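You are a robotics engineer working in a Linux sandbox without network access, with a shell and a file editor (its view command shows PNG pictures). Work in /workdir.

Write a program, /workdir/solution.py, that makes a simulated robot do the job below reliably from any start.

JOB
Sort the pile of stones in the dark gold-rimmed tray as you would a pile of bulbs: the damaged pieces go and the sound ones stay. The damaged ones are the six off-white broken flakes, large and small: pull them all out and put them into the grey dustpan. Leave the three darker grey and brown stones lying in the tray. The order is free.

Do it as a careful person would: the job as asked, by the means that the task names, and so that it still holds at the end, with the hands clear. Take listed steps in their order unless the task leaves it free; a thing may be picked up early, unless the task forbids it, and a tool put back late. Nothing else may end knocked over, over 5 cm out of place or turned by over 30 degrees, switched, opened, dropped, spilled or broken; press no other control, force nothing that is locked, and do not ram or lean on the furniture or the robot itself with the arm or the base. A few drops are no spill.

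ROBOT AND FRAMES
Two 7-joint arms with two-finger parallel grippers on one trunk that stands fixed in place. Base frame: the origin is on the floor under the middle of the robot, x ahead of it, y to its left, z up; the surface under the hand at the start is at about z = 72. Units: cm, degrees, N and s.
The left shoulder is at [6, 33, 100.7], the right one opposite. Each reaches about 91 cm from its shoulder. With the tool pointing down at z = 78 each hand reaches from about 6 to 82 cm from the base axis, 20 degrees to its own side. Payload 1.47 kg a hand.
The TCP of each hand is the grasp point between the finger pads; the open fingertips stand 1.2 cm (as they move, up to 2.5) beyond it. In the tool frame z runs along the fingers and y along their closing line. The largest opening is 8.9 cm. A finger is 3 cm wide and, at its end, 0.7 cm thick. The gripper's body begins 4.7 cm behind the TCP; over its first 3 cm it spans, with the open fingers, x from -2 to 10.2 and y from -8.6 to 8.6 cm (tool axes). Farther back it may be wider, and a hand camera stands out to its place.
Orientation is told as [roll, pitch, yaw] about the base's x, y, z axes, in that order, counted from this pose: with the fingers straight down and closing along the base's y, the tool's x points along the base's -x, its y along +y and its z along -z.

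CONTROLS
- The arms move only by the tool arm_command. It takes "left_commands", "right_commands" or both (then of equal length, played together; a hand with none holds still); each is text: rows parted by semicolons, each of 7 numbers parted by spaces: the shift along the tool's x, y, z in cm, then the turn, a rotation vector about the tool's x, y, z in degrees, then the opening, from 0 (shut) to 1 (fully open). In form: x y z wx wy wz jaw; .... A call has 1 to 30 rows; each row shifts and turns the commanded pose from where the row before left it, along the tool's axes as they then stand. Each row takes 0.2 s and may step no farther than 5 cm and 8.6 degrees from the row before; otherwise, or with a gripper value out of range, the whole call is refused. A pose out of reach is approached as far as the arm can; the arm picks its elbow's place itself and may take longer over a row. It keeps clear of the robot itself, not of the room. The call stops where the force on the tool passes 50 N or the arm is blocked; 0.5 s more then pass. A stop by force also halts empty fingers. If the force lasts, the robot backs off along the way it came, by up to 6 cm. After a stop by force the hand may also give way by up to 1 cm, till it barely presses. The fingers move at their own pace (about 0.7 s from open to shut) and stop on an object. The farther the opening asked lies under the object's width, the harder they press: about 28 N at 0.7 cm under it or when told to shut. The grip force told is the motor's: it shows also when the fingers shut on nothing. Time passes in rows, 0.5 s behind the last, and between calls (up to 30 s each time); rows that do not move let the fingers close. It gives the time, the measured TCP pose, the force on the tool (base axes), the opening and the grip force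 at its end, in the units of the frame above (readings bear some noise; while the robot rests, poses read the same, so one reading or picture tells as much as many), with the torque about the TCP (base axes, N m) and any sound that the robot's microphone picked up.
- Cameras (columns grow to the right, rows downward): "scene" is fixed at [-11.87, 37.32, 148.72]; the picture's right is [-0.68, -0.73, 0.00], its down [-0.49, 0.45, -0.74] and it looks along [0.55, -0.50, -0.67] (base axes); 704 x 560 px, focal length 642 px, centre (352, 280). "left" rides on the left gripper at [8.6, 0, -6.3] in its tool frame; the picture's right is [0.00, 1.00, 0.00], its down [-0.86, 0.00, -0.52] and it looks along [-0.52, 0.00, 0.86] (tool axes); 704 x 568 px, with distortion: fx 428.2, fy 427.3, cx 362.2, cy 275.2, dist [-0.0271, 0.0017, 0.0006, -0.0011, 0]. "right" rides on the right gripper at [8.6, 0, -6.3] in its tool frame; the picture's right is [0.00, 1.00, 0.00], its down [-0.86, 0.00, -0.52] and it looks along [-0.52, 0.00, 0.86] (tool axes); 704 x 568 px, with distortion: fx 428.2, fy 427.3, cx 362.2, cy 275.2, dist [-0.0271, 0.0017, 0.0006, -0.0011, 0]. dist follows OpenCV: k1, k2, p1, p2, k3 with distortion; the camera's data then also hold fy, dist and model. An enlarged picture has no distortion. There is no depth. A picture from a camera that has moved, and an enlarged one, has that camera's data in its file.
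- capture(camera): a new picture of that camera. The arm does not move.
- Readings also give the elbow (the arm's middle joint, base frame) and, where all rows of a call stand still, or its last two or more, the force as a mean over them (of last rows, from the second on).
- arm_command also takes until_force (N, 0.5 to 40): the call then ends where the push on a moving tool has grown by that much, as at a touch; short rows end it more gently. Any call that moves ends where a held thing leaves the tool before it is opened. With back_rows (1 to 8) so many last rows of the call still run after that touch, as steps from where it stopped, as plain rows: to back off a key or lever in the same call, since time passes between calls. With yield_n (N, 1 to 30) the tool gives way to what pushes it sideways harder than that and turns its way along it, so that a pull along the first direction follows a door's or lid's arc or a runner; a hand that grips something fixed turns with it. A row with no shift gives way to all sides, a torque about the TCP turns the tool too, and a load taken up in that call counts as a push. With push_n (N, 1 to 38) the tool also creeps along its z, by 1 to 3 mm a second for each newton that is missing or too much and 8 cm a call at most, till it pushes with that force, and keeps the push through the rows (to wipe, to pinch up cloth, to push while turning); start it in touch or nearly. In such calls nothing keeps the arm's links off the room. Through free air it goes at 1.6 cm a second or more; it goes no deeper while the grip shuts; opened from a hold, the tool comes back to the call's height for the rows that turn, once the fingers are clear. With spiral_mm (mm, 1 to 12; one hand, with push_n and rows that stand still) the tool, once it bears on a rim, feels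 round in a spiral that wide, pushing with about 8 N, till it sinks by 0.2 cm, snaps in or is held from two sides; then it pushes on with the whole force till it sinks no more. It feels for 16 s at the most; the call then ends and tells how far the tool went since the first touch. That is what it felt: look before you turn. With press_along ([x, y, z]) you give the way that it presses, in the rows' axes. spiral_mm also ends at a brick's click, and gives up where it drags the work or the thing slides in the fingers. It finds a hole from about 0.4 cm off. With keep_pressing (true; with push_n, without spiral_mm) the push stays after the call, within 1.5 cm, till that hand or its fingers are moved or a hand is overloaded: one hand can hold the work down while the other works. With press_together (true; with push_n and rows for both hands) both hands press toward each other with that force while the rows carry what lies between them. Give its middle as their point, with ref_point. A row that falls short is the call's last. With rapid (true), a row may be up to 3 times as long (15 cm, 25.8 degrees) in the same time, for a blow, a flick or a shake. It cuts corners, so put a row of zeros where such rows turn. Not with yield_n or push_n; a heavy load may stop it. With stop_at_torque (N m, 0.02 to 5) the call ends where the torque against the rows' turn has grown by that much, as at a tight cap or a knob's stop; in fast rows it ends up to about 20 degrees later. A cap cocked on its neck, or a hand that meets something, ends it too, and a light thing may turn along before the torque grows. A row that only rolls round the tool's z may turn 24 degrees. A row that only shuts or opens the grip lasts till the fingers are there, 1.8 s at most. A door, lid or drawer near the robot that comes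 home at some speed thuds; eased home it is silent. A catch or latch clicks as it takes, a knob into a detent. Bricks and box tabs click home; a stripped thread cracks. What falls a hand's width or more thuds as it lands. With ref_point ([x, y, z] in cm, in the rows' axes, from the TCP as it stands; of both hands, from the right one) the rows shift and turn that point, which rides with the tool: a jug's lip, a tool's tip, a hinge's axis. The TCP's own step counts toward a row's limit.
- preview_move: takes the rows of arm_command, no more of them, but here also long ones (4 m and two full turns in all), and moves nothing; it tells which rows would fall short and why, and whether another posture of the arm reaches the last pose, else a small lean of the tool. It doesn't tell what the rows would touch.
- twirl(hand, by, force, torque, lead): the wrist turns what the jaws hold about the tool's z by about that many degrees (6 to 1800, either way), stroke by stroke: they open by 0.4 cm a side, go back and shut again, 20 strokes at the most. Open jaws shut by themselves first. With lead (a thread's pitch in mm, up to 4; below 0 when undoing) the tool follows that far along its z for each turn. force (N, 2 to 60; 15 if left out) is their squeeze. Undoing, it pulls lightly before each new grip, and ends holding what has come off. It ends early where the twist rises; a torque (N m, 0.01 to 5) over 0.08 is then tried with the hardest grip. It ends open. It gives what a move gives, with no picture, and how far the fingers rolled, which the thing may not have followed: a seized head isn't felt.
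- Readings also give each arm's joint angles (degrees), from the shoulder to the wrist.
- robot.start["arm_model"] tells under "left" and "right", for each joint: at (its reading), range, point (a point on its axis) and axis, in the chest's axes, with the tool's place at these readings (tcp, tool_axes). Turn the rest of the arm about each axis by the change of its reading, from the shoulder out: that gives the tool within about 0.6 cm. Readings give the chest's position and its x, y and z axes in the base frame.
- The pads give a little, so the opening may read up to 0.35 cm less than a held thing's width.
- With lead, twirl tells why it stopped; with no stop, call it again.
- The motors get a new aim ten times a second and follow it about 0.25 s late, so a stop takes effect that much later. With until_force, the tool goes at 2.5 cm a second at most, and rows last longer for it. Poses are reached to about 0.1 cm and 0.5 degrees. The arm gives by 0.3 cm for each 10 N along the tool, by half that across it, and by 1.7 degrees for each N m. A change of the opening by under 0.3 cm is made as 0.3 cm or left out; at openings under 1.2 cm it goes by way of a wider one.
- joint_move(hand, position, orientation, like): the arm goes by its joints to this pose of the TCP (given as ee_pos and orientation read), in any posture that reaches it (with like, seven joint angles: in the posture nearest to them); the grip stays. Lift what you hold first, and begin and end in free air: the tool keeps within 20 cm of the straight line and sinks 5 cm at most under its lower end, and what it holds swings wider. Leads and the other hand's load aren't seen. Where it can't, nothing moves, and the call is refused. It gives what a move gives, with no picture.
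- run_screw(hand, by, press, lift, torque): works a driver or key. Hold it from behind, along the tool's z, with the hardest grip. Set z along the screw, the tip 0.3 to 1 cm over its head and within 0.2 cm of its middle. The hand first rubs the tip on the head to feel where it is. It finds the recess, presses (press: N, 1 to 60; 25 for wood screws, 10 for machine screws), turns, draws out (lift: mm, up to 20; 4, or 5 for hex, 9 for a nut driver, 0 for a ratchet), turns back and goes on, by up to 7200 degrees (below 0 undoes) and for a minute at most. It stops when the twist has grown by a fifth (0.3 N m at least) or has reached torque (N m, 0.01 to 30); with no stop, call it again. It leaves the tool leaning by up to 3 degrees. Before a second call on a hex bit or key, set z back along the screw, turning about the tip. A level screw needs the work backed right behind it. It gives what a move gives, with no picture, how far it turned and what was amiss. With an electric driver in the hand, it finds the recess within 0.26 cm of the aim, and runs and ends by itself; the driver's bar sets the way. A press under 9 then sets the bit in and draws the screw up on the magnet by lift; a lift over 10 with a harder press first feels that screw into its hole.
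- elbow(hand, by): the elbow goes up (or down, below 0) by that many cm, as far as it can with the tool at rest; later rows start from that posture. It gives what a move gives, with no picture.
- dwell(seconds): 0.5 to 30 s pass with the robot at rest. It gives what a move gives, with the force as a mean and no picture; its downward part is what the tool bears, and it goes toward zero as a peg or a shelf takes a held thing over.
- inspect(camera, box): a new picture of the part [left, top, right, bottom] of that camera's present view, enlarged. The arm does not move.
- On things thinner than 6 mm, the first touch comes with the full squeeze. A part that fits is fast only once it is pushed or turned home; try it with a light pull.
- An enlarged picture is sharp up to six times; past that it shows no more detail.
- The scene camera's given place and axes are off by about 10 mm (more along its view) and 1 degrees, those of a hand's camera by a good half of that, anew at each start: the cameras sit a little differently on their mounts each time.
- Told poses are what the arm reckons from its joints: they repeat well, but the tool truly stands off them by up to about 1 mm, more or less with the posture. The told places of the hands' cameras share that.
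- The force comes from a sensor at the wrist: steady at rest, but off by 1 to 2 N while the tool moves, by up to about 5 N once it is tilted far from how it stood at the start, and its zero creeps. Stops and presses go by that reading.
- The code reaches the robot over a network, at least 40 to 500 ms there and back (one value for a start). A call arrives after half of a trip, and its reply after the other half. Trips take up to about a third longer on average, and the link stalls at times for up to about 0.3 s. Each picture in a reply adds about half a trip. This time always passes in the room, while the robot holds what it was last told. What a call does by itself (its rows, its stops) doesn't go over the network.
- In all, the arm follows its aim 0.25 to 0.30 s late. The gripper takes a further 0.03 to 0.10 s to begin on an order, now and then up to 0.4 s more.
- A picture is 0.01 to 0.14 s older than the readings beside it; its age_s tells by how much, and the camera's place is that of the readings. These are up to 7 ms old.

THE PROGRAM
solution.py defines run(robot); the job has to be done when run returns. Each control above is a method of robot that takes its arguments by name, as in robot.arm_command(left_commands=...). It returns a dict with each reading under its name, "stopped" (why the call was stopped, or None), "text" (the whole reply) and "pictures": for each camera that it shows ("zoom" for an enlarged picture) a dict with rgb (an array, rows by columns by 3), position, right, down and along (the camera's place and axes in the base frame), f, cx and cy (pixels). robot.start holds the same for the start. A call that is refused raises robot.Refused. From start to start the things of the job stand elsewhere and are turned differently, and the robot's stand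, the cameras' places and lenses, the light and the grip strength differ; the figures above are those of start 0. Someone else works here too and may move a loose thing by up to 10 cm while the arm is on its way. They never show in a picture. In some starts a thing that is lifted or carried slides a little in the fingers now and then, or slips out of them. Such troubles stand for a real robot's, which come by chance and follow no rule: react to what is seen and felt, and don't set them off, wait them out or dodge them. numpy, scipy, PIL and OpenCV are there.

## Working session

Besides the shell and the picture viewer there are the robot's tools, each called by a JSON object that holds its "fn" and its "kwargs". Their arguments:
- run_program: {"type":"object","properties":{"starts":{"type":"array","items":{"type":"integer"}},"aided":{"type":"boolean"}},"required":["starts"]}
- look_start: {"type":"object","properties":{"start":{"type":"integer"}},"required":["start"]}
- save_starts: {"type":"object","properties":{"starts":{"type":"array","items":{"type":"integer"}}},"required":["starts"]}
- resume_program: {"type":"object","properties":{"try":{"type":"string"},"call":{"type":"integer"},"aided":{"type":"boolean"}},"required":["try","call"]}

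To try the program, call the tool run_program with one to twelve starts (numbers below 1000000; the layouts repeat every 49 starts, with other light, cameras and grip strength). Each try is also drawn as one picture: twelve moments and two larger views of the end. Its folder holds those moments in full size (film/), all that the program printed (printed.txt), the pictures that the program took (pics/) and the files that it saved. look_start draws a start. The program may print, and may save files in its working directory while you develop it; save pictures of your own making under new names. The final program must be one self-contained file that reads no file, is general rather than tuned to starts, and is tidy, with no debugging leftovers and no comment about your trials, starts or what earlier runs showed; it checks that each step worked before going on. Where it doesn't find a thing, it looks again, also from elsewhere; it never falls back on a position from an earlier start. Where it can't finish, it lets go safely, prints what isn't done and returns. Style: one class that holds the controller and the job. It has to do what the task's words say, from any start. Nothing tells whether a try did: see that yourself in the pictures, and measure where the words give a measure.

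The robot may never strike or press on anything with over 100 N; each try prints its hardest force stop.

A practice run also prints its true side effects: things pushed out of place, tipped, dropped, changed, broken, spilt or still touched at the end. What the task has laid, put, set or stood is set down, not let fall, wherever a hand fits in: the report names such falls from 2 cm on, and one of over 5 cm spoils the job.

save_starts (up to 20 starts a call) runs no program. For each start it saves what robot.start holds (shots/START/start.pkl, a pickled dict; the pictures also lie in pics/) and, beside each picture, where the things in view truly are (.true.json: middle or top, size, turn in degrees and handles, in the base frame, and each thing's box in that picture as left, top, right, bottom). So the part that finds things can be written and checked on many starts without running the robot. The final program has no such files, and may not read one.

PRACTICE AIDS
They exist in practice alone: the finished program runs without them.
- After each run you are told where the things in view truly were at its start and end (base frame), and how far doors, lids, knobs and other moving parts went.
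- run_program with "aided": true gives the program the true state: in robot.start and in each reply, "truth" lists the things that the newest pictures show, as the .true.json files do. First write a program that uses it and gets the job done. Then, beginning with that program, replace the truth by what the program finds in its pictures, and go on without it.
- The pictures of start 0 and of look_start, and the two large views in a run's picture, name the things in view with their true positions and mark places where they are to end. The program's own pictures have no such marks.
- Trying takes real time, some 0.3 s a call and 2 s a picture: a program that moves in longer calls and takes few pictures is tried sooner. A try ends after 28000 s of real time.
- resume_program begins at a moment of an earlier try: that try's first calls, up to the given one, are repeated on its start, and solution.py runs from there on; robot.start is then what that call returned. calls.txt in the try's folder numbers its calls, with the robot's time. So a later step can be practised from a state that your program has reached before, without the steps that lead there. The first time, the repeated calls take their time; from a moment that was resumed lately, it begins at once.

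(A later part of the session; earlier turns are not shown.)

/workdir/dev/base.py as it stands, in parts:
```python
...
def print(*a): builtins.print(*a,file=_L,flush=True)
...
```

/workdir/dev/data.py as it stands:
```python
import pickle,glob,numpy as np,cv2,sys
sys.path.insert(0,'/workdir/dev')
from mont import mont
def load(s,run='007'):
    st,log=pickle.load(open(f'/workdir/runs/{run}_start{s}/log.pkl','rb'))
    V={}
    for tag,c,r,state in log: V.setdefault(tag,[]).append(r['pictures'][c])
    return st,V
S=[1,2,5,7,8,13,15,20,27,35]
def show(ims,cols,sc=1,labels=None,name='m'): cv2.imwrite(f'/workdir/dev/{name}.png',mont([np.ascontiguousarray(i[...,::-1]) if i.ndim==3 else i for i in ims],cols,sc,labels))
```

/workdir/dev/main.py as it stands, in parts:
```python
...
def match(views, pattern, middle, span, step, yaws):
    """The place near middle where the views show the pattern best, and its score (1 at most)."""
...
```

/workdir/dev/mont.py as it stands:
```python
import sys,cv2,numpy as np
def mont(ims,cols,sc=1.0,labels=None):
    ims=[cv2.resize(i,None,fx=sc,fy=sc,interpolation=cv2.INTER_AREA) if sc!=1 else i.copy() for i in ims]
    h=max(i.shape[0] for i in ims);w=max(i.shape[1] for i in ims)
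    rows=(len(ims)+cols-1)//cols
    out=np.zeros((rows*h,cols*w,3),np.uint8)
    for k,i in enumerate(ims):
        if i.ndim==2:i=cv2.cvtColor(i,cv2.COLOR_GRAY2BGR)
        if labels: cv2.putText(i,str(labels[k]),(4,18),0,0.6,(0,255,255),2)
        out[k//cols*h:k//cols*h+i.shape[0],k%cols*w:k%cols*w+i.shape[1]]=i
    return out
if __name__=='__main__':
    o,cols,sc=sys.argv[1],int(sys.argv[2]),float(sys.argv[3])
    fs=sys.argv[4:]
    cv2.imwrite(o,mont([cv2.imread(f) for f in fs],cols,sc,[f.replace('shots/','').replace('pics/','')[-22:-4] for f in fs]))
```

{"fn": "run_program", "kwargs": {"starts": [100,101,102,103,106,109]}}

```text
start 100: the program ran to its end; ended at 583 s after 256 calls; force stops 0; side effects: none; picture: runs/009_start100/film.png
truly, at the start (base frame, cm): plaster chip middle [54.1, 4.1, 74.3], turned -99.0 degrees; dustpan middle [49.5, -33.1, 75.2], turned -116.0 degrees; plaster chip middle [53.1, 10.9, 75.2], turned -90.0 degrees; plaster chip middle [45.0, 7.4, 75.5], turned -93.0 degrees; plaster chip middle [43.1, 17.2, 74.2], turned 0.0 degrees; plaster chip middle [36.1, 9.8, 73.7], turned -90.0 degrees; plaster chip middle [40.4, 0.0, 74.0], turned -30.0 degrees; stone middle [45.2, 9.9, 74.1], turned 0.0 degrees; plain tray middle [45.0, 8.0, 74.1], turned -90.0 degrees; stone middle [44.8, 5.5, 73.9], turned 0.0 degrees; brick chip middle [52.4, 8.9, 74.0], turned -90.0 degrees; denim rag middle [86.6, 16.1, 107.4], its own corners [[69.4, 20.3, 107.5], [83.3, 0.6, 106.8], [102.4, 13.6, 107.4], [92.2, 34.0, 107.5]], 100% lying open; work stool middle [88.2, 22.2, 89.7], turned -62.0 degrees
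truly, at the end (base frame, cm): plaster chip middle [52.4, -35.7, 72.9], turned 50.0 degrees; dustpan middle [49.5, -33.1, 75.2], turned -116.0 degrees; plaster chip middle [54.2, 13.1, 73.8], turned -78.0 degrees; plaster chip middle [45.4, -32.8, 73.1], turned 163.0 degrees; plaster chip middle [50.6, -40.3, 73.4], turned 139.0 degrees; plaster chip middle [44.4, -40.2, 73.0], turned 80.0 degrees; plaster chip middle [40.3, -36.7, 73.2], turned -101.0 degrees; lid of the wax tin middle [52.0, -60.0, 74.1], turned -90.0 degrees; tin of wax middle [52.0, -60.0, 73.2], turned -90.0 degrees; felt buffing block middle [50.0, -68.5, 73.7], turned -10.0 degrees; blue ring punch middle [81.0, -44.0, 77.6], turned -90.0 degrees; knotted plastic bag middle [33.4, 59.5, 74.0]; punch block middle [81.0, -50.0, 74.1], turned -90.0 degrees; plain tray middle [61.7, 63.0, 91.8], turned 72.0 degrees; plain tray middle [61.6, 63.1, 90.7], turned 144.0 degrees; plain tray middle [61.6, 62.9, 89.6], turned 72.0 degrees

start 101: the program ran to its end; ended at 366 s after 161 calls; force stops 0; side effects: none; picture: runs/009_start101/film.png
truly, at the start (base frame, cm): plaster chip middle [54.1, 9.1, 74.3], turned -99.0 degrees; dustpan middle [53.0, -26.2, 75.2], turned 15.0 degrees; plaster chip middle [53.1, 15.9, 75.2], turned -90.0 degrees; plaster chip middle [45.0, 12.4, 75.5], turned -93.0 degrees; plaster chip middle [43.1, 22.2, 74.2], turned 0.0 degrees; plaster chip middle [36.1, 14.8, 73.7], turned -90.0 degrees; plaster chip middle [40.4, 5.0, 74.0], turned -30.0 degrees; stone middle [45.2, 14.9, 74.1], turned 0.0 degrees; plain tray middle [45.0, 13.0, 74.1], turned -90.0 degrees; stone middle [44.8, 10.5, 73.9], turned 0.0 degrees; brick chip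 middle [52.4, 13.9, 74.0], turned -90.0 degrees
truly, at the end (base frame, cm): plaster chip middle [55.0, -20.9, 73.0], turned -88.0 degrees; dustpan middle [53.0, -26.2, 75.2], turned 15.0 degrees; plaster chip middle [51.5, -20.8, 72.8], turned 102.0 degrees; plaster chip middle [55.2, -30.0, 73.0], turned -65.0 degrees; plaster chip middle [60.9, -24.0, 73.4], turned -92.0 degrees; plaster chip middle [56.7, -15.5, 73.0], turned -156.0 degrees; plaster chip middle [61.4, -31.3, 73.2], turned 26.0 degrees; stone middle [44.8, 10.5, 73.9], turned 0.0 degrees; brick chip middle [50.7, 13.9, 73.9], turned -88.0 degrees; plain tray middle [45.0, 13.0, 74.1], turned -90.0 degrees; blue ring punch middle [81.0, -39.0, 77.6], turned -90.0 degrees; stone middle [45.1, 14.9, 74.1], turned 0.0 degrees; yellow dot punch middle [81.3, -43.3, 77.6], turned -90.0 degrees; punch block middle [81.0, -45.0, 74.1], turned -90.0 degrees; green star punch middle [81.0, -47.0, 77.6], turned -90.0 degrees; knotted plastic bag middle [33.4, 64.5, 74.0]

start 102: the program ran to its end; ended at 427 s after 189 calls; force stops 1, the hardest at 50 N; side effects: none; picture: runs/009_start102/film.png
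truly, at the start (base frame, cm): plaster chip middle [54.1, 9.1, 74.3], turned -99.0 degrees; dustpan middle [35.7, -28.2, 75.2], turned 43.0 degrees; plaster chip middle [53.1, 15.9, 75.2], turned -90.0 degrees; plaster chip middle [45.0, 12.4, 75.5], turned -93.0 degrees; plaster chip middle [43.1, 22.2, 74.2], turned 0.0 degrees; plaster chip middle [36.1, 14.8, 73.7], turned -90.0 degrees; plaster chip middle [40.4, 5.1, 74.0], turned -30.0 degrees; stone middle [45.2, 15.0, 74.1], turned 0.0 degrees; plain tray middle [45.0, 13.0, 74.1], turned -90.0 degrees; brick chip middle [52.4, 13.9, 74.0], turned -90.0 degrees; stone middle [44.8, 10.5, 73.9], turned 0.0 degrees
truly, at the end (base frame, cm): plaster chip middle [36.5, -23.2, 73.0], turned -53.0 degrees; dustpan middle [35.7, -28.2, 75.2], turned 43.0 degrees; plaster chip middle [32.3, -24.0, 72.8], turned -58.0 degrees; plaster chip middle [39.5, -30.7, 73.0], turned -38.0 degrees; plaster chip middle [42.8, -23.0, 73.4], turned -62.0 degrees; plaster chip middle [35.1, -17.6, 73.0], turned -128.0 degrees; plaster chip middle [45.9, -29.0, 73.2], turned 59.0 degrees; stone middle [44.8, 10.3, 73.9], turned 0.0 degrees; plain tray middle [45.1, 12.8, 74.1], turned -89.0 degrees; stone middle [45.0, 14.7, 74.1], turned 0.0 degrees; brick chip middle [50.5, 14.4, 74.0], turned -85.0 degrees; knotted plastic bag middle [33.4, 64.5, 74.0]; lid of the wax tin middle [52.0, -55.0, 74.1], turned -90.0 degrees; tin of wax middle [52.0, -55.0, 73.2], turned -90.0 degrees; plain tray middle [62.1, 68.7, 95.2], turned 36.0 degrees; plain tray middle [61.9, 68.6, 94.1], turned -90.0 degrees

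start 103: the program ran to its end; ended at 506 s after 247 calls; force stops 0; side effects: none; picture: runs/009_start103/film.png
truly, at the start (base frame, cm): plaster chip middle [59.1, 9.1, 74.3], turned -99.0 degrees; dustpan middle [54.6, -25.3, 75.2], turned -43.0 degrees; plaster chip middle [58.1, 15.9, 75.2], turned -90.0 degrees; plaster chip middle [50.0, 12.4, 75.5], turned -93.0 degrees; plaster chip middle [48.1, 22.2, 74.2], turned 0.0 degrees; plaster chip middle [41.1, 14.8, 73.7], turned -90.0 degrees; plaster chip middle [45.4, 5.0, 74.0], turned -30.0 degrees; stone middle [50.2, 14.9, 74.1], turned 0.0 degrees; plain tray middle [50.0, 13.0, 74.1], turned -90.0 degrees; stone middle [49.8, 10.5, 73.9], turned 0.0 degrees; brick chip middle [57.4, 13.9, 74.0], turned -90.0 degrees
truly, at the end (base frame, cm): plaster chip middle [56.0, -21.0, 72.9], turned 90.0 degrees; dustpan middle [54.6, -25.3, 75.2], turned -43.0 degrees; plaster chip middle [59.2, 16.3, 73.7], turned -78.0 degrees; plaster chip middle [51.4, -30.2, 73.0], turned -124.0 degrees; plaster chip middle [60.1, -27.6, 73.4], turned -148.0 degrees; plaster chip middle [62.3, -22.1, 73.0], turned -35.0 degrees; plaster chip middle [54.1, -35.3, 73.2], turned -28.0 degrees; stone middle [49.8, 10.5, 73.9], turned 0.0 degrees; stone middle [50.2, 14.9, 74.1], turned -5.0 degrees; plain tray middle [50.0, 13.0, 74.1], turned -90.0 degrees; brick chip middle [55.7, 14.9, 73.9], turned -73.0 degrees; knotted plastic bag middle [38.4, 64.5, 74.0]

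start 106: the program ran to its end; ended at 446 s after 211 calls; force stops 0; side effects: none; picture: runs/009_start106/film.png
truly, at the start (base frame, cm): plaster chip middle [54.1, 4.1, 74.3], turned -99.0 degrees; dustpan middle [37.1, -32.3, 75.2], turned 12.0 degrees; plaster chip middle [53.1, 10.9, 75.2], turned -90.0 degrees; plaster chip middle [45.0, 7.4, 75.5], turned -93.0 degrees; plaster chip middle [43.1, 17.2, 74.2], turned 0.0 degrees; plaster chip middle [36.1, 9.8, 73.7], turned -90.0 degrees; plaster chip middle [40.4, 0.0, 74.0], turned -30.0 degrees; stone middle [45.2, 9.9, 74.1], turned 0.0 degrees; plain tray middle [45.0, 8.0, 74.1], turned -90.0 degrees; stone middle [44.8, 5.5, 73.9], turned 0.0 degrees; brick chip middle [52.4, 8.9, 74.0], turned -90.0 degrees; denim rag middle [86.6, 16.1, 107.4], its own corners [[69.4, 20.3, 107.5], [83.3, 0.6, 106.8], [102.4, 13.6, 107.4], [92.2, 34.0, 107.5]], 100% lying open
truly, at the end (base frame, cm): plaster chip middle [44.0, -32.2, 73.0], turned 2.0 degrees; dustpan middle [37.1, -32.3, 75.2], turned 12.0 degrees; plaster chip middle [35.9, -26.7, 72.8], turned -86.0 degrees; plaster chip middle [39.0, -36.3, 73.0], turned -69.0 degrees; plaster chip middle [40.9, -27.1, 73.4], turned -90.0 degrees; plaster chip middle [38.1, -22.3, 73.0], turned -159.0 degrees; plaster chip middle [45.1, -37.6, 73.2], turned 29.0 degrees; stone middle [44.8, 5.5, 73.9], turned 0.0 degrees; plain tray middle [45.0, 8.0, 74.1], turned -90.0 degrees; stone middle [45.2, 9.9, 74.1], turned 0.0 degrees; brick chip middle [51.1, 10.7, 74.1], turned -85.0 degrees; lid of the wax tin middle [52.0, -60.0, 74.1], turned -90.0 degrees; tin of wax middle [52.0, -60.0, 73.2], turned -90.0 degrees

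start 109: the program ran to its end; ended at 293 s after 123 calls; force stops 0; side effects: none; picture: runs/009_start109/film.png
truly, at the start (base frame, cm): plaster chip middle [59.1, 14.1, 74.3], turned -99.0 degrees; dustpan middle [59.2, -29.0, 75.2], turned 177.0 degrees; plaster chip middle [58.1, 20.9, 75.2], turned -90.0 degrees; plaster chip middle [50.0, 17.4, 75.5], turned -93.0 degrees; plaster chip middle [48.1, 27.2, 74.2], turned 0.0 degrees; plaster chip middle [41.1, 19.8, 73.7], turned -90.0 degrees; plaster chip middle [45.4, 10.1, 74.0], turned -30.0 degrees; stone middle [50.2, 20.0, 74.1], turned 0.0 degrees; plain tray middle [50.0, 18.0, 74.1], turned -90.0 degrees; brick chip middle [57.4, 18.9, 74.0], turned -90.0 degrees; stone middle [49.8, 15.5, 73.9], turned 0.0 degrees; knotted plastic bag middle [38.4, 69.5, 74.0]; plain tray middle [67.1, 73.7, 95.2], turned 36.0 degrees; plain tray middle [66.9, 73.6, 94.1], turned -90.0 degrees; plain tray middle [66.7, 73.3, 93.0], turned 36.0 degrees; plain tray middle [66.7, 73.1, 91.8], turned 72.0 degrees
truly, at the end (base frame, cm): plaster chip middle [54.5, -23.0, 73.0], turned -100.0 degrees; dustpan middle [59.2, -29.0, 75.2], turned 177.0 degrees; plaster chip middle [60.3, -32.1, 72.8], turned -132.0 degrees; plaster chip middle [58.6, -24.7, 73.0], turned -85.0 degrees; plaster chip middle [63.7, -13.7, 75.0], turned -114.0 degrees; plaster chip middle [50.6, -27.3, 73.0], turned 89.0 degrees; plaster chip middle [55.2, -31.6, 73.2], turned -18.0 degrees; lid of the wax tin middle [57.0, -50.0, 74.1], turned -90.0 degrees; tin of wax middle [57.0, -50.0, 73.2], turned -90.0 degrees; felt buffing block middle [55.0, -58.5, 73.7], turned -10.0 degrees; blue ring punch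 middle [86.0, -34.0, 77.6], turned -90.0 degrees; yellow dot punch middle [86.3, -38.3, 77.6], turned -90.0 degrees; punch block middle [86.0, -40.0, 74.1], turned -90.0 degrees; knotted plastic bag middle [38.4, 69.5, 74.0]; stone middle [49.5, 15.5, 73.9], turned -2.0 degrees
```

```bash
cd /workdir; for s in 100 101 102 103 106 109; do echo "== $s"; grep -E "^ *(pick|= pick|= plan_grip|= deliver)|until_force|\] 0 ->|left the|limit" runs/009_start$s/log.txt | sed -E 's/move \[[^]]*\]//; s/cpu.*//; s/ +/ /g; s/step=0.20 until_force=2.00 -> False//; s/ t [0-9.]+//; s/opening=[0-9.]+//;s/the force on the tool.*//' | grep -v "step=0.30" | head -$([ $s = 100 ] && echo 44 || echo 20) | cut -c1-135; done 2>&1 | head -110
```

```text
== 100
 pick mean[44.78 7.6 75.16]
 = plan_grip {score=0.36 pose=[ 44.78 7.6 76.99 -97.5 0. 0. ]  width=3.74 depth=0.69} 
 #26 step=0.20 until_force=2.00 -> True [ 44.75 7.67 77.06 -97.7 -0.01 -0. ] F [-0.3, 0.7, 0.3] gap 4.61 0.1 
 #28 0 -> True [ 44.75 7.67 77.07 -97.7 -0.01 -0. ] F [-0.5, 0.4, 0.5] gap 3.26 20.5 
 = pick [ 44.75 7.67 77.07 -97.7 -0.01 -0. ] 
 = deliver True 
 pick mean[53.13 10.5 74.78]
 = plan_grip {score=0.41 pose=[ 53.09 10.5 76.62 -82.5 0. 0. ]  width=1.94 depth=0.50} 
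 #40  [ 53.03 10.5 77.2 -82.5 0. -0. ] F [-0.2, 0.3, 0.7] gap 2.75 0.1 : 
 = plan_grip {score=0.34 pose=[ 53.12 10.59 76.17 -172.5 0. 0. ]  width=5.69 depth=0.64} 
 #44  [ 53.14 10.65 76.75 -172.3 0. -0. ] F [0.1, 0.3, 0.4] gap 6.43 0.2 : 
 #46 0 -> False [ 53.58 10.68 77.8 -172.6 -0.01 -0.01] F [0.9, -2.7, 14.0] gap 3.68 17.9 
 #47 step=0.50 -> False [ 53.11 10.65 78.29 -172.4 -0. 0. ] F [-0.2, 0.0, 0.7] gap 0.0 15.0 the held thing left the tool; the commanded
 = pick None 
 pick mean[52.85 12.22 74.71]
 = plan_grip {score=-0.03 pose=[ 53.45 12.43 76.14 -180. -0. 0.05]  width=5.53 depth=0.51} 
 #66  [ 53.42 12.42 76.51 -180.3 0. 0.05] F [0.0, 0.4, 1.1] gap 6.34 0.1 : 
 #68 0 -> False [ 53.65 12.29 77.37 -179.9 -0. 0.03] F [-1.0, -6.0, 14.1] gap 3.23 18.3 
 #69 step=0.50 -> False [ 53.37 12.53 77.95 -180. -0. 0.05] F [0.1, 0.7, 0.6] gap 0.0 16.7 the held thing left the tool; the commanded 
 = pick None 
 pick mean[53.83 13.42 74.14]
 = plan_grip {score=0.38 pose=[ 53.69 13.4 76.09 -82.5 -0.05 -0.01]  width=1.66 depth=0.44} 
 #86  [ 53.66 13.45 77. -82.19 -0.05 -0. ] F [0.0, 0.3, 0.5] gap 2.43 0.0 : 
 = plan_grip {score=-0.51 pose=[ 53.64 13.39 76.98 -82.5 -0.05 -0.01]  width=1.66 depth=-0.45} 
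 #90  [ 53.62 13.42 76.99 -82.3 -0.05 -0.01] F [-0.1, 0.5, 0.6] gap 2.5 0.0 : 
 #92 0 -> True [ 53.62 13.42 76.99 -82.3 -0.05 -0.01] F [-0.1, 0.4, 0.0] gap 0.0 17.1 
 = pick None 
 pick mean[54.22 4.23 73.83]
 = plan_grip {score=0.31 pose=[ 54.24 4.41 75.75 -187.5 0.01 0.05]  width=4.42 depth=0.48} 
 #111  [ 54.19 4.44 76.55 -187.4 0.01 0.05] F [-0.5, 0.6, 0.5] gap 5.18 0.1 : 
 = plan_grip {score=-0.21 pose=[ 54.14 4.29 75.92 -127.5 -0.08 0.06]  width=2.60 depth=-0.12} 
 #115  [ 54.03 4.38 76.98 -127.4 -0.08 0.06] F [0.2, 0.4, 0.6] gap 3.39 0.1 
 = plan_grip {score=-0.41 pose=[ 54.22 4.44 76.57 -180. -0. 0.05]  width=4.27 depth=-0.24} 
 #119  [ 54.28 4.49 76.65 -180.1 0. 0.04] F [0.0, 0.3, 0.3] gap 5.09 0.0 : 
 #121 0 -> True [ 54.29 4.46 76.89 -180.1 0. 0.04] F [-1.3, -0.6, 4.2] gap 0.0 16.6 
 = pick None 
 pick mean[54.51 4.72 73.75]
 = plan_grip {score=-0.33 pose=[ 53.79 5.85 75.75 -60. -0.04 0.06]  width=4.55 depth=0.01} 
 #140  [ 53.76 5.94 76.07 -60.1 -0.03 0.06] F [0.1, -0.2, 0.8] gap 5.41 0.2 : 
 = plan_grip {score=-0.43 pose=[ 54.16 5.21 76.03 -60. 0. 0. ]  width=4.55 depth=-0.27} 
 #144  [ 54.11 5.25 75.87 -59.7 0. -0. ] F [0.0, 0.2, 0.5] gap 5.41 0.3 : 
 #146 0 -> True [ 54.25 5.27 76.33 -60. -0.01 -0. ] F [-0.3, -0.4, 6.7] gap 2.75 20.3 
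 #147 step=0.50 -> False [ 54.11 5.21 76.98 -60. -0.01 0. ] F [-0.1, 0.3, 0.2] gap 0.0 17.1 the held thing left the tool; the commanded
 = pick None 
== 101
 pick mean[44.94 12.53 75.25]
 = plan_grip {score=0.36 pose=[ 44.94 12.53 77.09 -97.5 0. 0. ]  width=3.70 depth=0.66} 
 #25 step=0.20 until_force=2.00 -> True [ 44.99 12.53 77.01 -97.6 0. 0.01] F [-0.2, 0.3, 0.1] gap 4.45 0.0 
 #27 0 -> True [ 45.01 12.53 77.12 -97.6 0. 0. ] F [-0.2, 0.1, 2.5] gap 3.29 27.8 
 = pick [ 45.01 12.53 77.12 -97.6 0. 0. ] 
 = deliver True 
 pick mean[53.24 15.45 74.88]
 = plan_grip {score=0.41 pose=[ 53.17 15.44 76.71 -82.5 0. 0. ]  width=1.90 depth=0.48} 
 #37  [ 53.18 15.45 77.25 -82.6 -0. -0. ] F [-0.2, 0.0, 0.7] gap 2.72 0.0 : 
 = plan_grip {score=0.34 pose=[ 53.22 15.58 76.27 -172.5 0. 0. ]  width=5.69 depth=0.62} 
 #41  [ 53.17 15.57 76.71 -172.7 0.01 0. ] F [0.1, 0.0, 1.1] gap 6.52 0.1 : 
 #43 0 -> False [ 53.62 15.8 77.91 -172.3 0. -0.02] F [0.4, 1.6, 14.6] gap 3.76 27.4 
 #44 step=0.50 -> False [ 53.27 15.21 77.98 -172.7 0.01 -0. ] F [1.1, -0.8, 2.2] gap 0.0 23.1 the held thing left the tool; the command
 = pick None 
 pick mean[52.97 18.43 74.64]
 = plan_grip {score=0.32 pose=[ 52.89 19.03 76.45 -75. 0. 0. ]  width=1.88 depth=0.63} 
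 #61  [ 52.86 19.01 77.07 -75.1 0. -0. ] F [-0.1, 0.4, 0.5] gap 2.64 0.1 : 
 #63 0 -> True [ 52.93 19.16 77.43 -75. 0. -0.01] F [-1.7, -0.1, 5.1] gap 1.41 24.9 
 = pick [ 52.93 19.16 77.43 -75. 0. -0.01] 
 = deliver True 
== 102
 pick mean[44.96 12.42 75.24]
 = plan_grip {score=0.33 pose=[ 44.96 12.42 77.07 -97.5 0. 0. ]  width=3.74 depth=0.67} 
 #26 step=0.20 until_force=2.00 -> True [ 44.92 12.39 76.99 -97.6 -0. 0. ] F [0.1, 0.0, 0.3] gap 4.56 0.0 
 #28 0 -> True [ 44.98 12.38 77.05 -97.3 -0. -0. ] F [0.5, -0.1, 0.4] gap 3.28 24.9 
 = pick [ 44.98 12.38 77.05 -97.3 -0. -0. ] 
 = deliver True 
 pick mean[53.26 15.19 74.9 ]
 = plan_grip {score=0.41 pose=[ 53.25 15.19 76.72 -82.5 0. 0. ]  width=1.92 depth=0.47} 
 #40  [ 53.19 15.22 77.26 -82.4 0. -0. ] F [-0.5, -0.2, 0.6] gap 2.76 0.5 : 
 = plan_grip {score=0.34 pose=[ 53.24 15.27 76.44 -165. 0. 0. ]  width=5.45 depth=0.65} 
 #44  [ 53.33 15.19 76.76 -164.9 0. -0. ] F [0.1, 0.1, 0.4] gap 6.24 0.4 : 
 #46 0 -> False [ 53.49 15.61 77.77 -165.1 -0. -0.01] F [0.5, 3.3, 10.4] gap 0.28 4.7 
 = pick None 
 pick mean[53.8 16.29 74.78]
 = plan_grip {score=0.14 pose=[ 53.73 16.34 77.27 -127.5 0. 0. ]  width=1.67 depth=0.23} 
 #63  [ 53.75 16.28 77.21 -127.5 -0. -0. ] F [-0.2, 0.2, 0.6] gap 2.48 0.2 : 
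 #65 0 -> True [ 53.77 16.27 77.26 -127.5 -0. -0. ] F [-0.1, 0.2, 0.5] gap 1.36 24.6 
 = pick [ 53.77 16.27 77.26 -127.5 -0. -0. ] 
 = deliver True 
 pick mean[54.31 8.93 74.14]
== 103
 pick mean[50.03 12.99 75.14]
 = plan_grip {score=0.35 pose=[ 50.02 12.99 77.01 -97.5 0. 0. ]  width=3.72 depth=0.69} 
 #25 step=0.20 until_force=2.00 -> True [ 49.95 13.02 77.1 -97.5 0. -0. ] F [0.2, 0.0, -0.2] gap 4.52 0.2 
 #27 0 -> True [ 49.96 12.97 77.18 -97.5 -0. -0. ] F [0.3, 0.8, 2.2] gap 3.28 27.5 
 = pick [ 49.96 12.97 77.18 -97.5 -0. -0. ] 
 = deliver True 
 pick mean[58.36 15.44 74.7 ]
 = plan_grip {score=0.32 pose=[ 58.36 15.45 76.38 -187.5 -0.01 -0.05]  width=5.46 depth=0.59} 
 #40  [ 58.37 15.5 77.1 -187.09 -0.01 -0.05] F [0.3, 0.2, 0.3] gap 6.2 0.0 : 
 = plan_grip {score=-0.21 pose=[ 57.83 15.15 77.08 -157.5 0.02 -0.05]  width=5.42 depth=0.05} 
 #44  [ 57.85 15.16 77.01 -157.6 0.02 -0.05] F [0.1, 0.1, 0.5] gap 6.2 0.2 : 
 #46 0 -> True [ 57.89 15.26 77.47 -157.7 0.02 -0.05] F [0.7, -0.6, 5.9] gap 0.0 22.1 
 = pick None 
 pick mean[59.25 16.28 74.01]
 = plan_grip {score=0.28 pose=[ 58.97 16.25 75.9 -82.5 -0.1 -0.01]  width=1.66 depth=0.39} 
 #65  [ 58.88 16.28 77.08 -82.4 -0.1 -0.01] F [0.2, -0.1, 0.2] gap 2.48 0.1 
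 = plan_grip {score=0.04 pose=[ 58.55 16.43 75.51 -187.5 -0.08 -0.04]  width=5.38 depth=0.48} 
 #69  [ 58.43 16.3 77.06 -187.49 -0.07 -0.04] F [0.3, 0.2, 0.2] gap 6.16 0.1 
 = plan_grip {score=-0.87 pose=[ 58.86 16.23 77.05 -82.5 -0.1 -0.01]  width=1.66 depth=-0.77} 
 #73  [ 58.88 16.26 77.08 -82.4 -0.1 -0.01] F [0.0, 0.0, 0.0] gap 2.48 0.1 : 
== 106
 pick mean[44.73 7.61 75.24]
```

View /workdir/runs/009_start109/film.png

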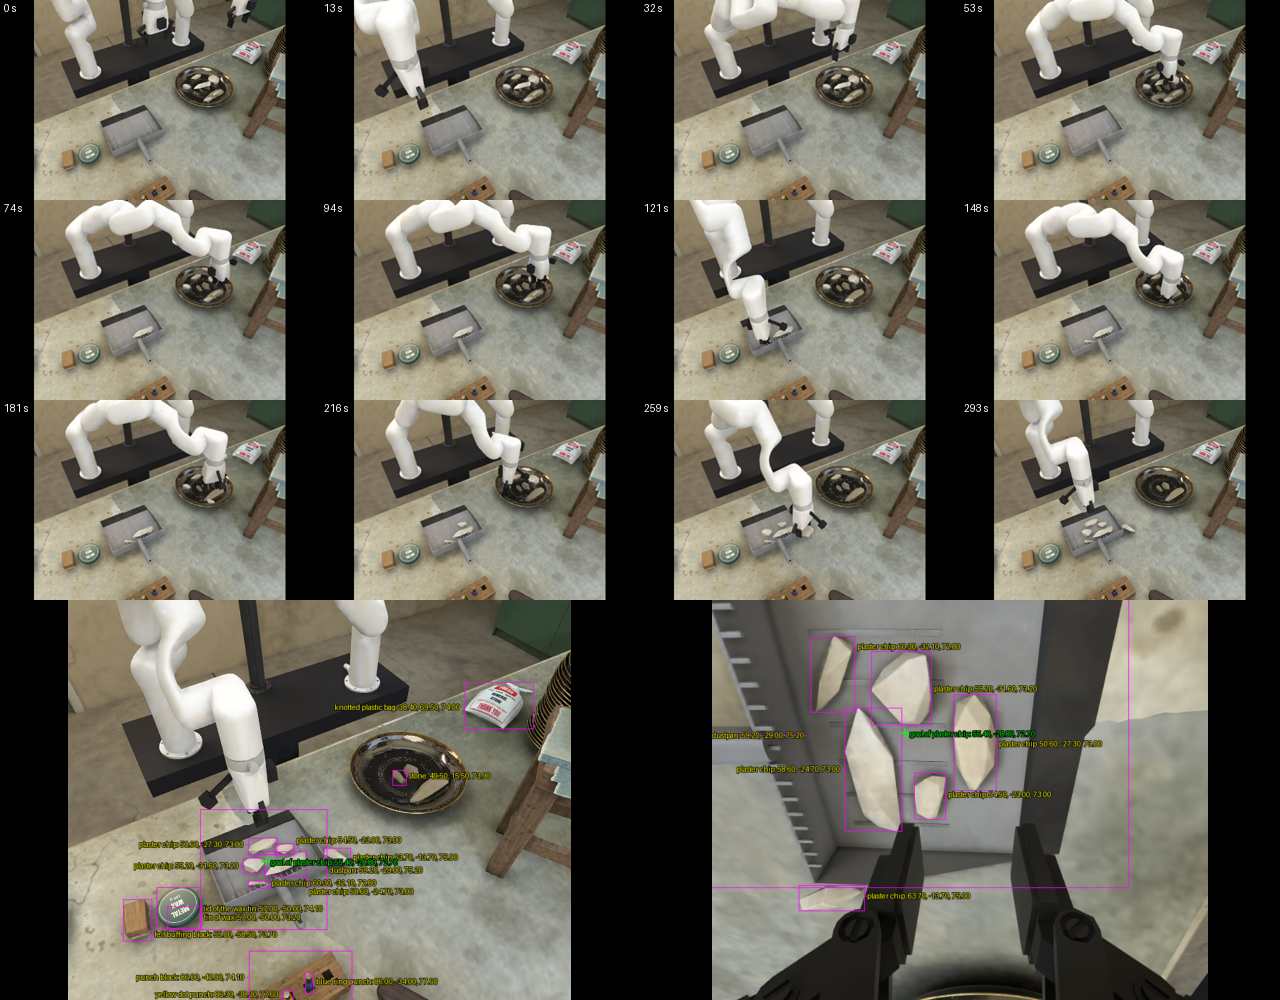

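```bash
cd /workdir && cat > dev/picks.py <<'E'
import re,sys,glob,numpy as np
np.set_printoptions(suppress=True,precision=2,linewidth=200)
FL=np.array([[9.1,-3.9],[8.1,2.6],[0,-.6],[-1.9,9.2],[-8.9,1.8],[-4.6,-8]])
def ext(g): return np.sqrt(5.5**2-(g/2-.93)**2)-2.95
A=lambda s:np.array(s.split(),float)
def parse(d):
    out=[];tray=None;cur=None
    for l in open(d+'/log.txt'):
        l=l.strip()
        if m:=re.search(r'flakes \((.*)\) tray \[(.*?)\]',l):
            tray=A(m[2])[:2]
            if cur:cur[1].append('S%d'%m[1].count('mean'))
        elif m:=re.match(r'(pick|shove) mean\[(.*?)\]',l):
            p=A(m[2])-np.r_[tray,0];e=np.linalg.norm(FL-p[:2],axis=1);cur=[str(e.argmin()) if e.min()<.8 else '?',[m[1][0]+'(%.1f,%.1f,%.2f)'%tuple(p)]];out.append(cur);ph='pick'
        elif cur is None:continue
        elif m:=re.match(r'= plan_grip \{score=(\S+) pose=\[(.*?)\].*width=(\S+) depth=([-.0-9]+)',l):
            p=A(m[2]);cur[1].append('| s%s az%.0f (%.1f,%.1f) l(%.2f,%.2f) w%s d%s'%(m[1],(p[3]+90)%180,*(p[:2]-tray),*p[4:],m[3],m[4]));zp=p[2];dp=float(m[4])
        elif m:=re.match(r'#(\d+) move \[.*?\](.*)-> (\w+) \[(.*?)\] F \[(.*?)\] gap (\S+) (\S+) t \S+ ?(.*)',l):
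            p=A(m[4]);g=float(m[6])
            if ph=='pick' and 'until_force' in m[2] and float(m[7])<5: cur[1].append('#%s tip%.2f b%.2f'%(m[1],p[2]-ext(g),dp-p[2]+zp))
            if ph=='pick' and m[2].strip()=='0':cur[1].append('gap%.2f F%s'%(g,m[5].split(',')[2]))
            if 'left the' in m[8] and ph!='pick':cur[1].append('SLIP#%s@%s'%(m[1],p[:3].round(0)))
            if 'limit' in m[8] or 'block' in m[8]:cur[1].append('FORCESTOP#'+m[1])
        elif l.startswith('= pick'):ph='carry';cur[1].append('MISS' if 'None' in l else 'HELD')
        elif l.startswith('= deliver'):cur[1].append('in' if 'True' in l else 'LOST')
    return out
if __name__=='__main__':
  for d in sorted(glob.glob('/workdir/runs/'+sys.argv[1]+'*')):
    for i,t in parse(d):
        t=' '.join(t)
        if len(sys.argv)<3 or i in sys.argv[2] or ('!' in sys.argv[2] and re.search('MISS|LOST|FORCE',t)):print(d.split('start')[1],i,t)
E
python dev/picks.py 009 0345; python dev/picks.py 009_start109 1;python dev/picks.py 009_start102 '?' ; grep -B3 "left the" runs/009_start109/log.txt | cut -c1-220
```

```text
100 0 p(9.2,-3.8,73.83) | s0.31 az82 (9.2,-3.6) l(0.01,0.05) w4.42 d0.48 #111 tip74.26 b-0.32 | s-0.21 az142 (9.1,-3.7) l(-0.08,0.06) w2.60 d-0.12 #115 tip74.48 b-1.18 | s-0.41 az90 (9.2,-3.6) l(-0.00,0.05) w4.27 d-0.24 #119 tip74.34 b-0.32 gap0.00 F 4.2 MISS S5
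100 0 p(9.4,-3.3,73.75) | s-0.33 az30 (8.7,-2.2) l(-0.04,0.06) w4.55 d0.01 #140 tip73.81 b-0.31 | s-0.43 az30 (9.1,-2.8) l(0.00,0.00) w4.55 d-0.27 #144 tip73.61 b-0.11 gap2.75 F 6.7 MISS S5
100 5 p(-4.8,-8.0,73.77) | s0.37 az135 (-4.8,-8.0) l(0.00,0.00) w3.98 d0.49 #178 tip73.40 b0.51 gap3.90 F 2.9 HELD in
100 3 p(-2.1,9.1,73.67) | s0.18 az30 (-1.8,8.6) l(-0.04,-0.03) w7.02 d0.43 #189 tip73.27 b0.51 gap6.88 F 4.2 HELD in
100 4 p(-9.0,1.6,73.47) | s-0.03 az172 (-8.8,1.6) l(0.05,-0.01) w3.42 d0.08 #248 tip73.25 b0.13 gap2.91 F 0.5 HELD in
101 0 p(9.3,-4.2,74.36) | s0.36 az75 (9.3,-4.1) l(0.00,0.00) w4.39 d0.62 #72 tip74.12 b0.31 gap1.04 F 11.8 MISS S4
101 5 p(-4.7,-7.9,73.88) | s0.37 az135 (-4.7,-7.9) l(0.00,0.00) w3.91 d0.67 #120 tip73.31 b0.76 gap3.91 F 2.8 HELD in
101 0 p(9.4,-3.7,73.88) | s-0.31 az45 (9.4,-3.7) l(-0.04,-0.04) w4.35 d0.12 #131 tip73.82 b0.05 gap4.24 F 0.3 HELD in
101 3 p(-1.8,9.1,73.87) | s0.27 az30 (-1.8,9.1) l(-0.04,-0.03) w6.93 d0.48 #142 tip73.31 b0.62 gap6.84 F 3.9 HELD in
101 4 p(-8.8,1.7,73.60) | s0.11 az82 (-8.2,1.6) l(0.00,0.00) w7.42 d0.35 #153 tip73.22 b0.45 gap7.49 F 2.8 HELD in
102 0 p(9.2,-3.9,74.14) | s0.36 az82 (9.2,-3.8) l(0.00,0.00) w4.32 d0.68 #74 tip74.15 b0.15 gap0.00 F 3.1 FORCESTOP#76 MISS S4
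102 5 p(-4.6,-8.0,73.86) | s0.37 az135 (-4.6,-8.0) l(0.00,0.00) w3.99 d0.57 #148 tip73.41 b0.57 gap3.92 F 3.2 HELD in
102 3 p(-2.1,9.0,73.72) | s0.20 az30 (-2.1,9.0) l(-0.04,-0.03) w7.03 d0.39 #170 tip73.33 b0.50 gap6.87 F 3.2 HELD in
102 4 p(-8.9,1.5,73.55) | s0.06 az82 (-8.3,1.4) l(0.00,0.00) w7.50 d0.31 #181 tip73.21 b0.42 gap7.48 F 3.6 HELD in
103 0 p(9.0,-3.8,73.84) | s0.06 az135 (8.2,-4.7) l(-0.04,0.04) w2.61 d0.46 #94 tip74.44 b-0.59 | s-0.05 az45 (8.9,-3.9) l(-0.04,-0.04) w4.46 d0.06 #98 tip73.48 b0.04 gap1.04 F 6.2 HELD in
103 5 p(-4.9,-7.9,73.73) | s0.37 az135 (-4.9,-8.0) l(0.00,0.00) w3.92 d0.51 #111 tip73.43 b0.50 gap3.92 F 2.8 HELD in
103 3 p(-1.9,9.2,73.66) | s0.14 az30 (-1.6,8.7) l(-0.04,-0.03) w7.02 d0.38 #123 tip73.38 b0.36 gap6.84 F 4.4 HELD in
103 4 p(-9.0,1.8,73.40) | s-0.08 az82 (-8.4,1.7) l(0.07,-0.01) w7.52 d0.25 #134 tip73.27 b0.22 gap7.48 F 3.3 HELD in
106 0 p(8.9,-4.1,74.39) | s0.36 az60 (8.9,-4.1) l(0.00,0.00) w4.52 d0.49 #51 tip74.11 b0.13 gap3.53 F 4.6 MISS S4
106 0 p(9.8,-4.1,74.13) | s0.23 az105 (9.2,-4.0) l(-0.01,0.05) w4.23 d0.46 #72 tip74.84 b-0.51 | s-0.25 az38 (9.2,-3.8) l(-0.08,-0.06) w4.06 d0.20 #76 tip73.95 b-0.28 | s-0.60 az0 (9.6,-4.1) l(-0.10,-0.00) w2.72 d-0.47 #80 tip74.65 b-1.11 | s-0.67 az105 (9.7,-3.8) l(-0.01,0.05) w4.23 d-0.52 #84 tip74.64 b-0.32 gap0.00 F 0.1 MISS S4
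106 5 p(-4.9,-7.8,73.92) | s0.37 az135 (-4.9,-7.8) l(0.00,0.00) w3.99 d0.65 #103 tip73.34 b0.70 gap3.93 F 2.9 HELD in
106 0 p(9.5,-3.9,73.84) | s-1.12 az45 (8.8,-3.0) l(0.04,0.04) w4.35 d-0.57 #116 tip73.84 b-0.08 gap0.00 F 8.8 MISS S3
106 3 p(-1.8,9.2,73.83) | s0.22 az22 (-1.5,8.6) l(-0.05,-0.02) w7.08 d0.49 #137 tip73.34 b0.54 gap6.96 F 3.4 HELD in
106 0 p(9.3,-3.8,73.91) | s-0.90 az38 (8.6,-2.8) l(0.00,0.00) w4.38 d-0.20 #190 tip73.86 b0.21 gap4.19 F 0.5 HELD in
106 4 p(-8.8,1.8,73.62) | s0.14 az82 (-8.2,1.7) l(0.00,0.00) w7.46 d0.37 #203 tip73.24 b0.44 gap7.49 F 2.5 HELD in
109 0 p(8.9,-4.1,74.24) | s0.26 az38 (8.8,-4.2) l(-0.04,-0.03) w4.15 d0.61 #57 tip74.49 b-0.36 | s-0.05 az105 (9.0,-4.3) l(0.04,-0.14) w4.17 d0.13 #61 tip74.36 b0.03 gap1.63 F 6.3 MISS S4
109 5 p(-4.9,-7.9,73.94) | s0.37 az135 (-4.9,-7.9) l(0.00,0.00) w3.89 d0.64 #93 tip73.40 b0.64 gap3.91 F 2.7 HELD in
109 3 p(-1.9,9.2,73.66) | s-0.10 az22 (-1.4,8.0) l(-0.02,-0.08) w7.09 d0.32 #104 tip73.40 b0.36 gap6.95 F 3.6 HELD in
109 4 p(-9.0,1.8,73.62) | s0.15 az172 (-8.8,1.7) l(0.05,-0.01) w3.37 d0.26 #115 tip73.30 b0.27 gap2.93 F 0.5 HELD in
109 1 p(8.1,2.5,74.77) | s0.11 az0 (7.9,2.2) l(-0.05,-0.15) w1.98 d0.43 #37 tip74.95 b-0.39 | s0.08 az105 (7.9,2.4) l(-0.13,-0.09) w5.49 d0.46 #41 tip75.09 b-0.50 | s-0.44 az0 (7.8,1.1) l(-0.10,-0.07) w1.99 d-0.07 #45 tip74.79 b-0.05 gap1.41 F 3.1 HELD in
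102 ? p(8.7,3.5,74.78) | s0.14 az142 (8.6,3.5) l(0.00,0.00) w1.67 d0.23 #63 tip74.67 b0.29 gap1.36 F 0.5 HELD in
102 ? p(9.4,-2.8,73.90) | s0.25 az38 (9.0,-2.4) l(-0.04,-0.03) w4.42 d0.45 #95 tip74.24 b-0.32 | s0.04 az135 (9.2,-2.6) l(-0.07,0.07) w2.76 d0.17 #99 tip74.23 b-0.69 | s-0.42 az38 (9.3,-2.9) l(-0.04,-0.03) w4.42 d-0.29 #103 tip74.03 b-0.11 gap0.00 F 1.9 MISS S4
102 ? p(10.4,-1.4,73.95) | s-0.10 az38 (9.6,-0.4) l(0.00,0.00) w4.30 d0.15 #125 tip74.38 b-0.25 | s-0.50 az38 (9.6,-0.4) l(0.00,0.00) w4.30 d-0.25 #129 tip74.42 b-0.29 gap0.00 F 2.7 MISS S4
102 ? p(9.5,-2.6,73.86) | s-0.79 az52 (9.5,-2.7) l(-0.03,-0.04) w4.26 d-0.35 #159 tip73.86 b0.03 gap4.12 F 0.4 HELD in
    = seat_fingers {score=-0.05 pose=[  59.07   13.55   76.59 -165.      0.04   -0.14] opening=4.97 width=4.17 depth=0.13} cpu 1.5
    #62 move [  59.09   13.42   76.74 -165.22    0.04   -0.15] 3.87 -> True [  59.11   13.52   76.9  -165.21    0.04   -0.15] F [-0.2, 1.4, 2.4] gap 3.88 1.2 t 146.3 
    #63 move [  59.09   13.42   76.74 -165.22    0.04   -0.15] 0 -> True [  59.02   13.56   76.98 -165.1     0.04   -0.14] F [-2.9, 0.3, 6.3] gap 1.63 28.7 t 147.6 
    #64 move [  59.08   13.35   78.46 -165.1     0.04   -0.14] step=0.50 -> False [  58.97   13.23   77.03 -165.22    0.04   -0.13] F [-0.4, 0.3, 1.4] gap 0.0 22.0 t 149.2  the held thing left the tool; the commanded 
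```

```bash
cd /workdir && grep -A12 "#107 " runs/009_start109/log.txt | cut -c1-250; cd dev; python - <<'E'
from data import *
ims=[]
for f in ('008_start0/pics/013_right.png','008_start2/pics/013_right.png'):
    im=cv2.imread('/workdir/runs/'+f)[...,::-1];g=np.log(im.mean(2)+5).astype(np.float32);h=cv2.GaussianBlur(g,(0,0),1.5)-cv2.GaussianBlur(g,(0,0),6)
    ims+=[im,np.dstack([(128+h*5000).clip(0,255).astype(np.uint8)]*3)]
show(ims,2)
E
```

```text
    #107 move [ 48.7   25.76  76.83 -67.69  -0.02  -0.08] step=0.50 -> True [ 48.75  25.69  76.65 -67.6   -0.02  -0.08] F [0.3, -0.2, -0.7] gap 6.95 25.3 t 250.5 
  = pick [ 48.73  25.88  75.34 -67.69  -0.02  -0.08] cpu 0.8
  deliver mean[48.16 27.07 73.66] [ 48.73  25.88  75.34 -67.69  -0.02  -0.08]
    #108 move [ 48.75  25.69  79.66 -67.6   -0.02  -0.08] step=1 -> True [ 48.66  25.7   79.65 -67.6   -0.02  -0.08] F [0.3, -0.1, -0.7] gap 6.95 25.7 t 252.4 
    plan_spot mean[-1.31 -0.08] [ 48.73  25.88  75.34 -67.69  -0.02  -0.08]
    = plan_spot [  64.52  -17.38   79.65 -152.5    -0.08    0.01] cpu 0.2
    #109 move [  64.52  -17.38   79.65 -152.5    -0.08    0.01] step=2.50 -> True [  64.67  -17.41   79.63 -152.6    -0.09    0.01] F [0.1, 0.0, -0.7] gap 6.95 25.6 t 257.6 
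    #110 move [  64.52  -17.38   72.86 -152.5    -0.08    0.01] step=0.30 until_force=2.00 -> False [  64.64  -17.38   78.94 -152.5    -0.09    0.01] F [0.1, -0.2, -0.8] gap 6.95 26.2 t 259.4  the force on the tool changed by as much as 
    #111 move [  64.63  -17.38   79.04 -152.5    -0.09    0.01] 7.85 -> True [  64.67  -17.4    79.05 -152.6    -0.09    0.01] F [0.1, 0.0, -0.2] gap 7.85 0.2 t 260.9 
    #112 move [  64.67  -17.4    86.   -152.6    -0.09    0.01] step=2 -> True [  64.61  -17.41   86.06 -152.6    -0.09    0.01] F [0.0, -0.1, 0.3] gap 7.85 0.1 t 262.8 
  = deliver True cpu 0.3
  pick mean[41.11 19.66 73.62]
    seat_fingers mean[41.11 19.66 73.62]
```

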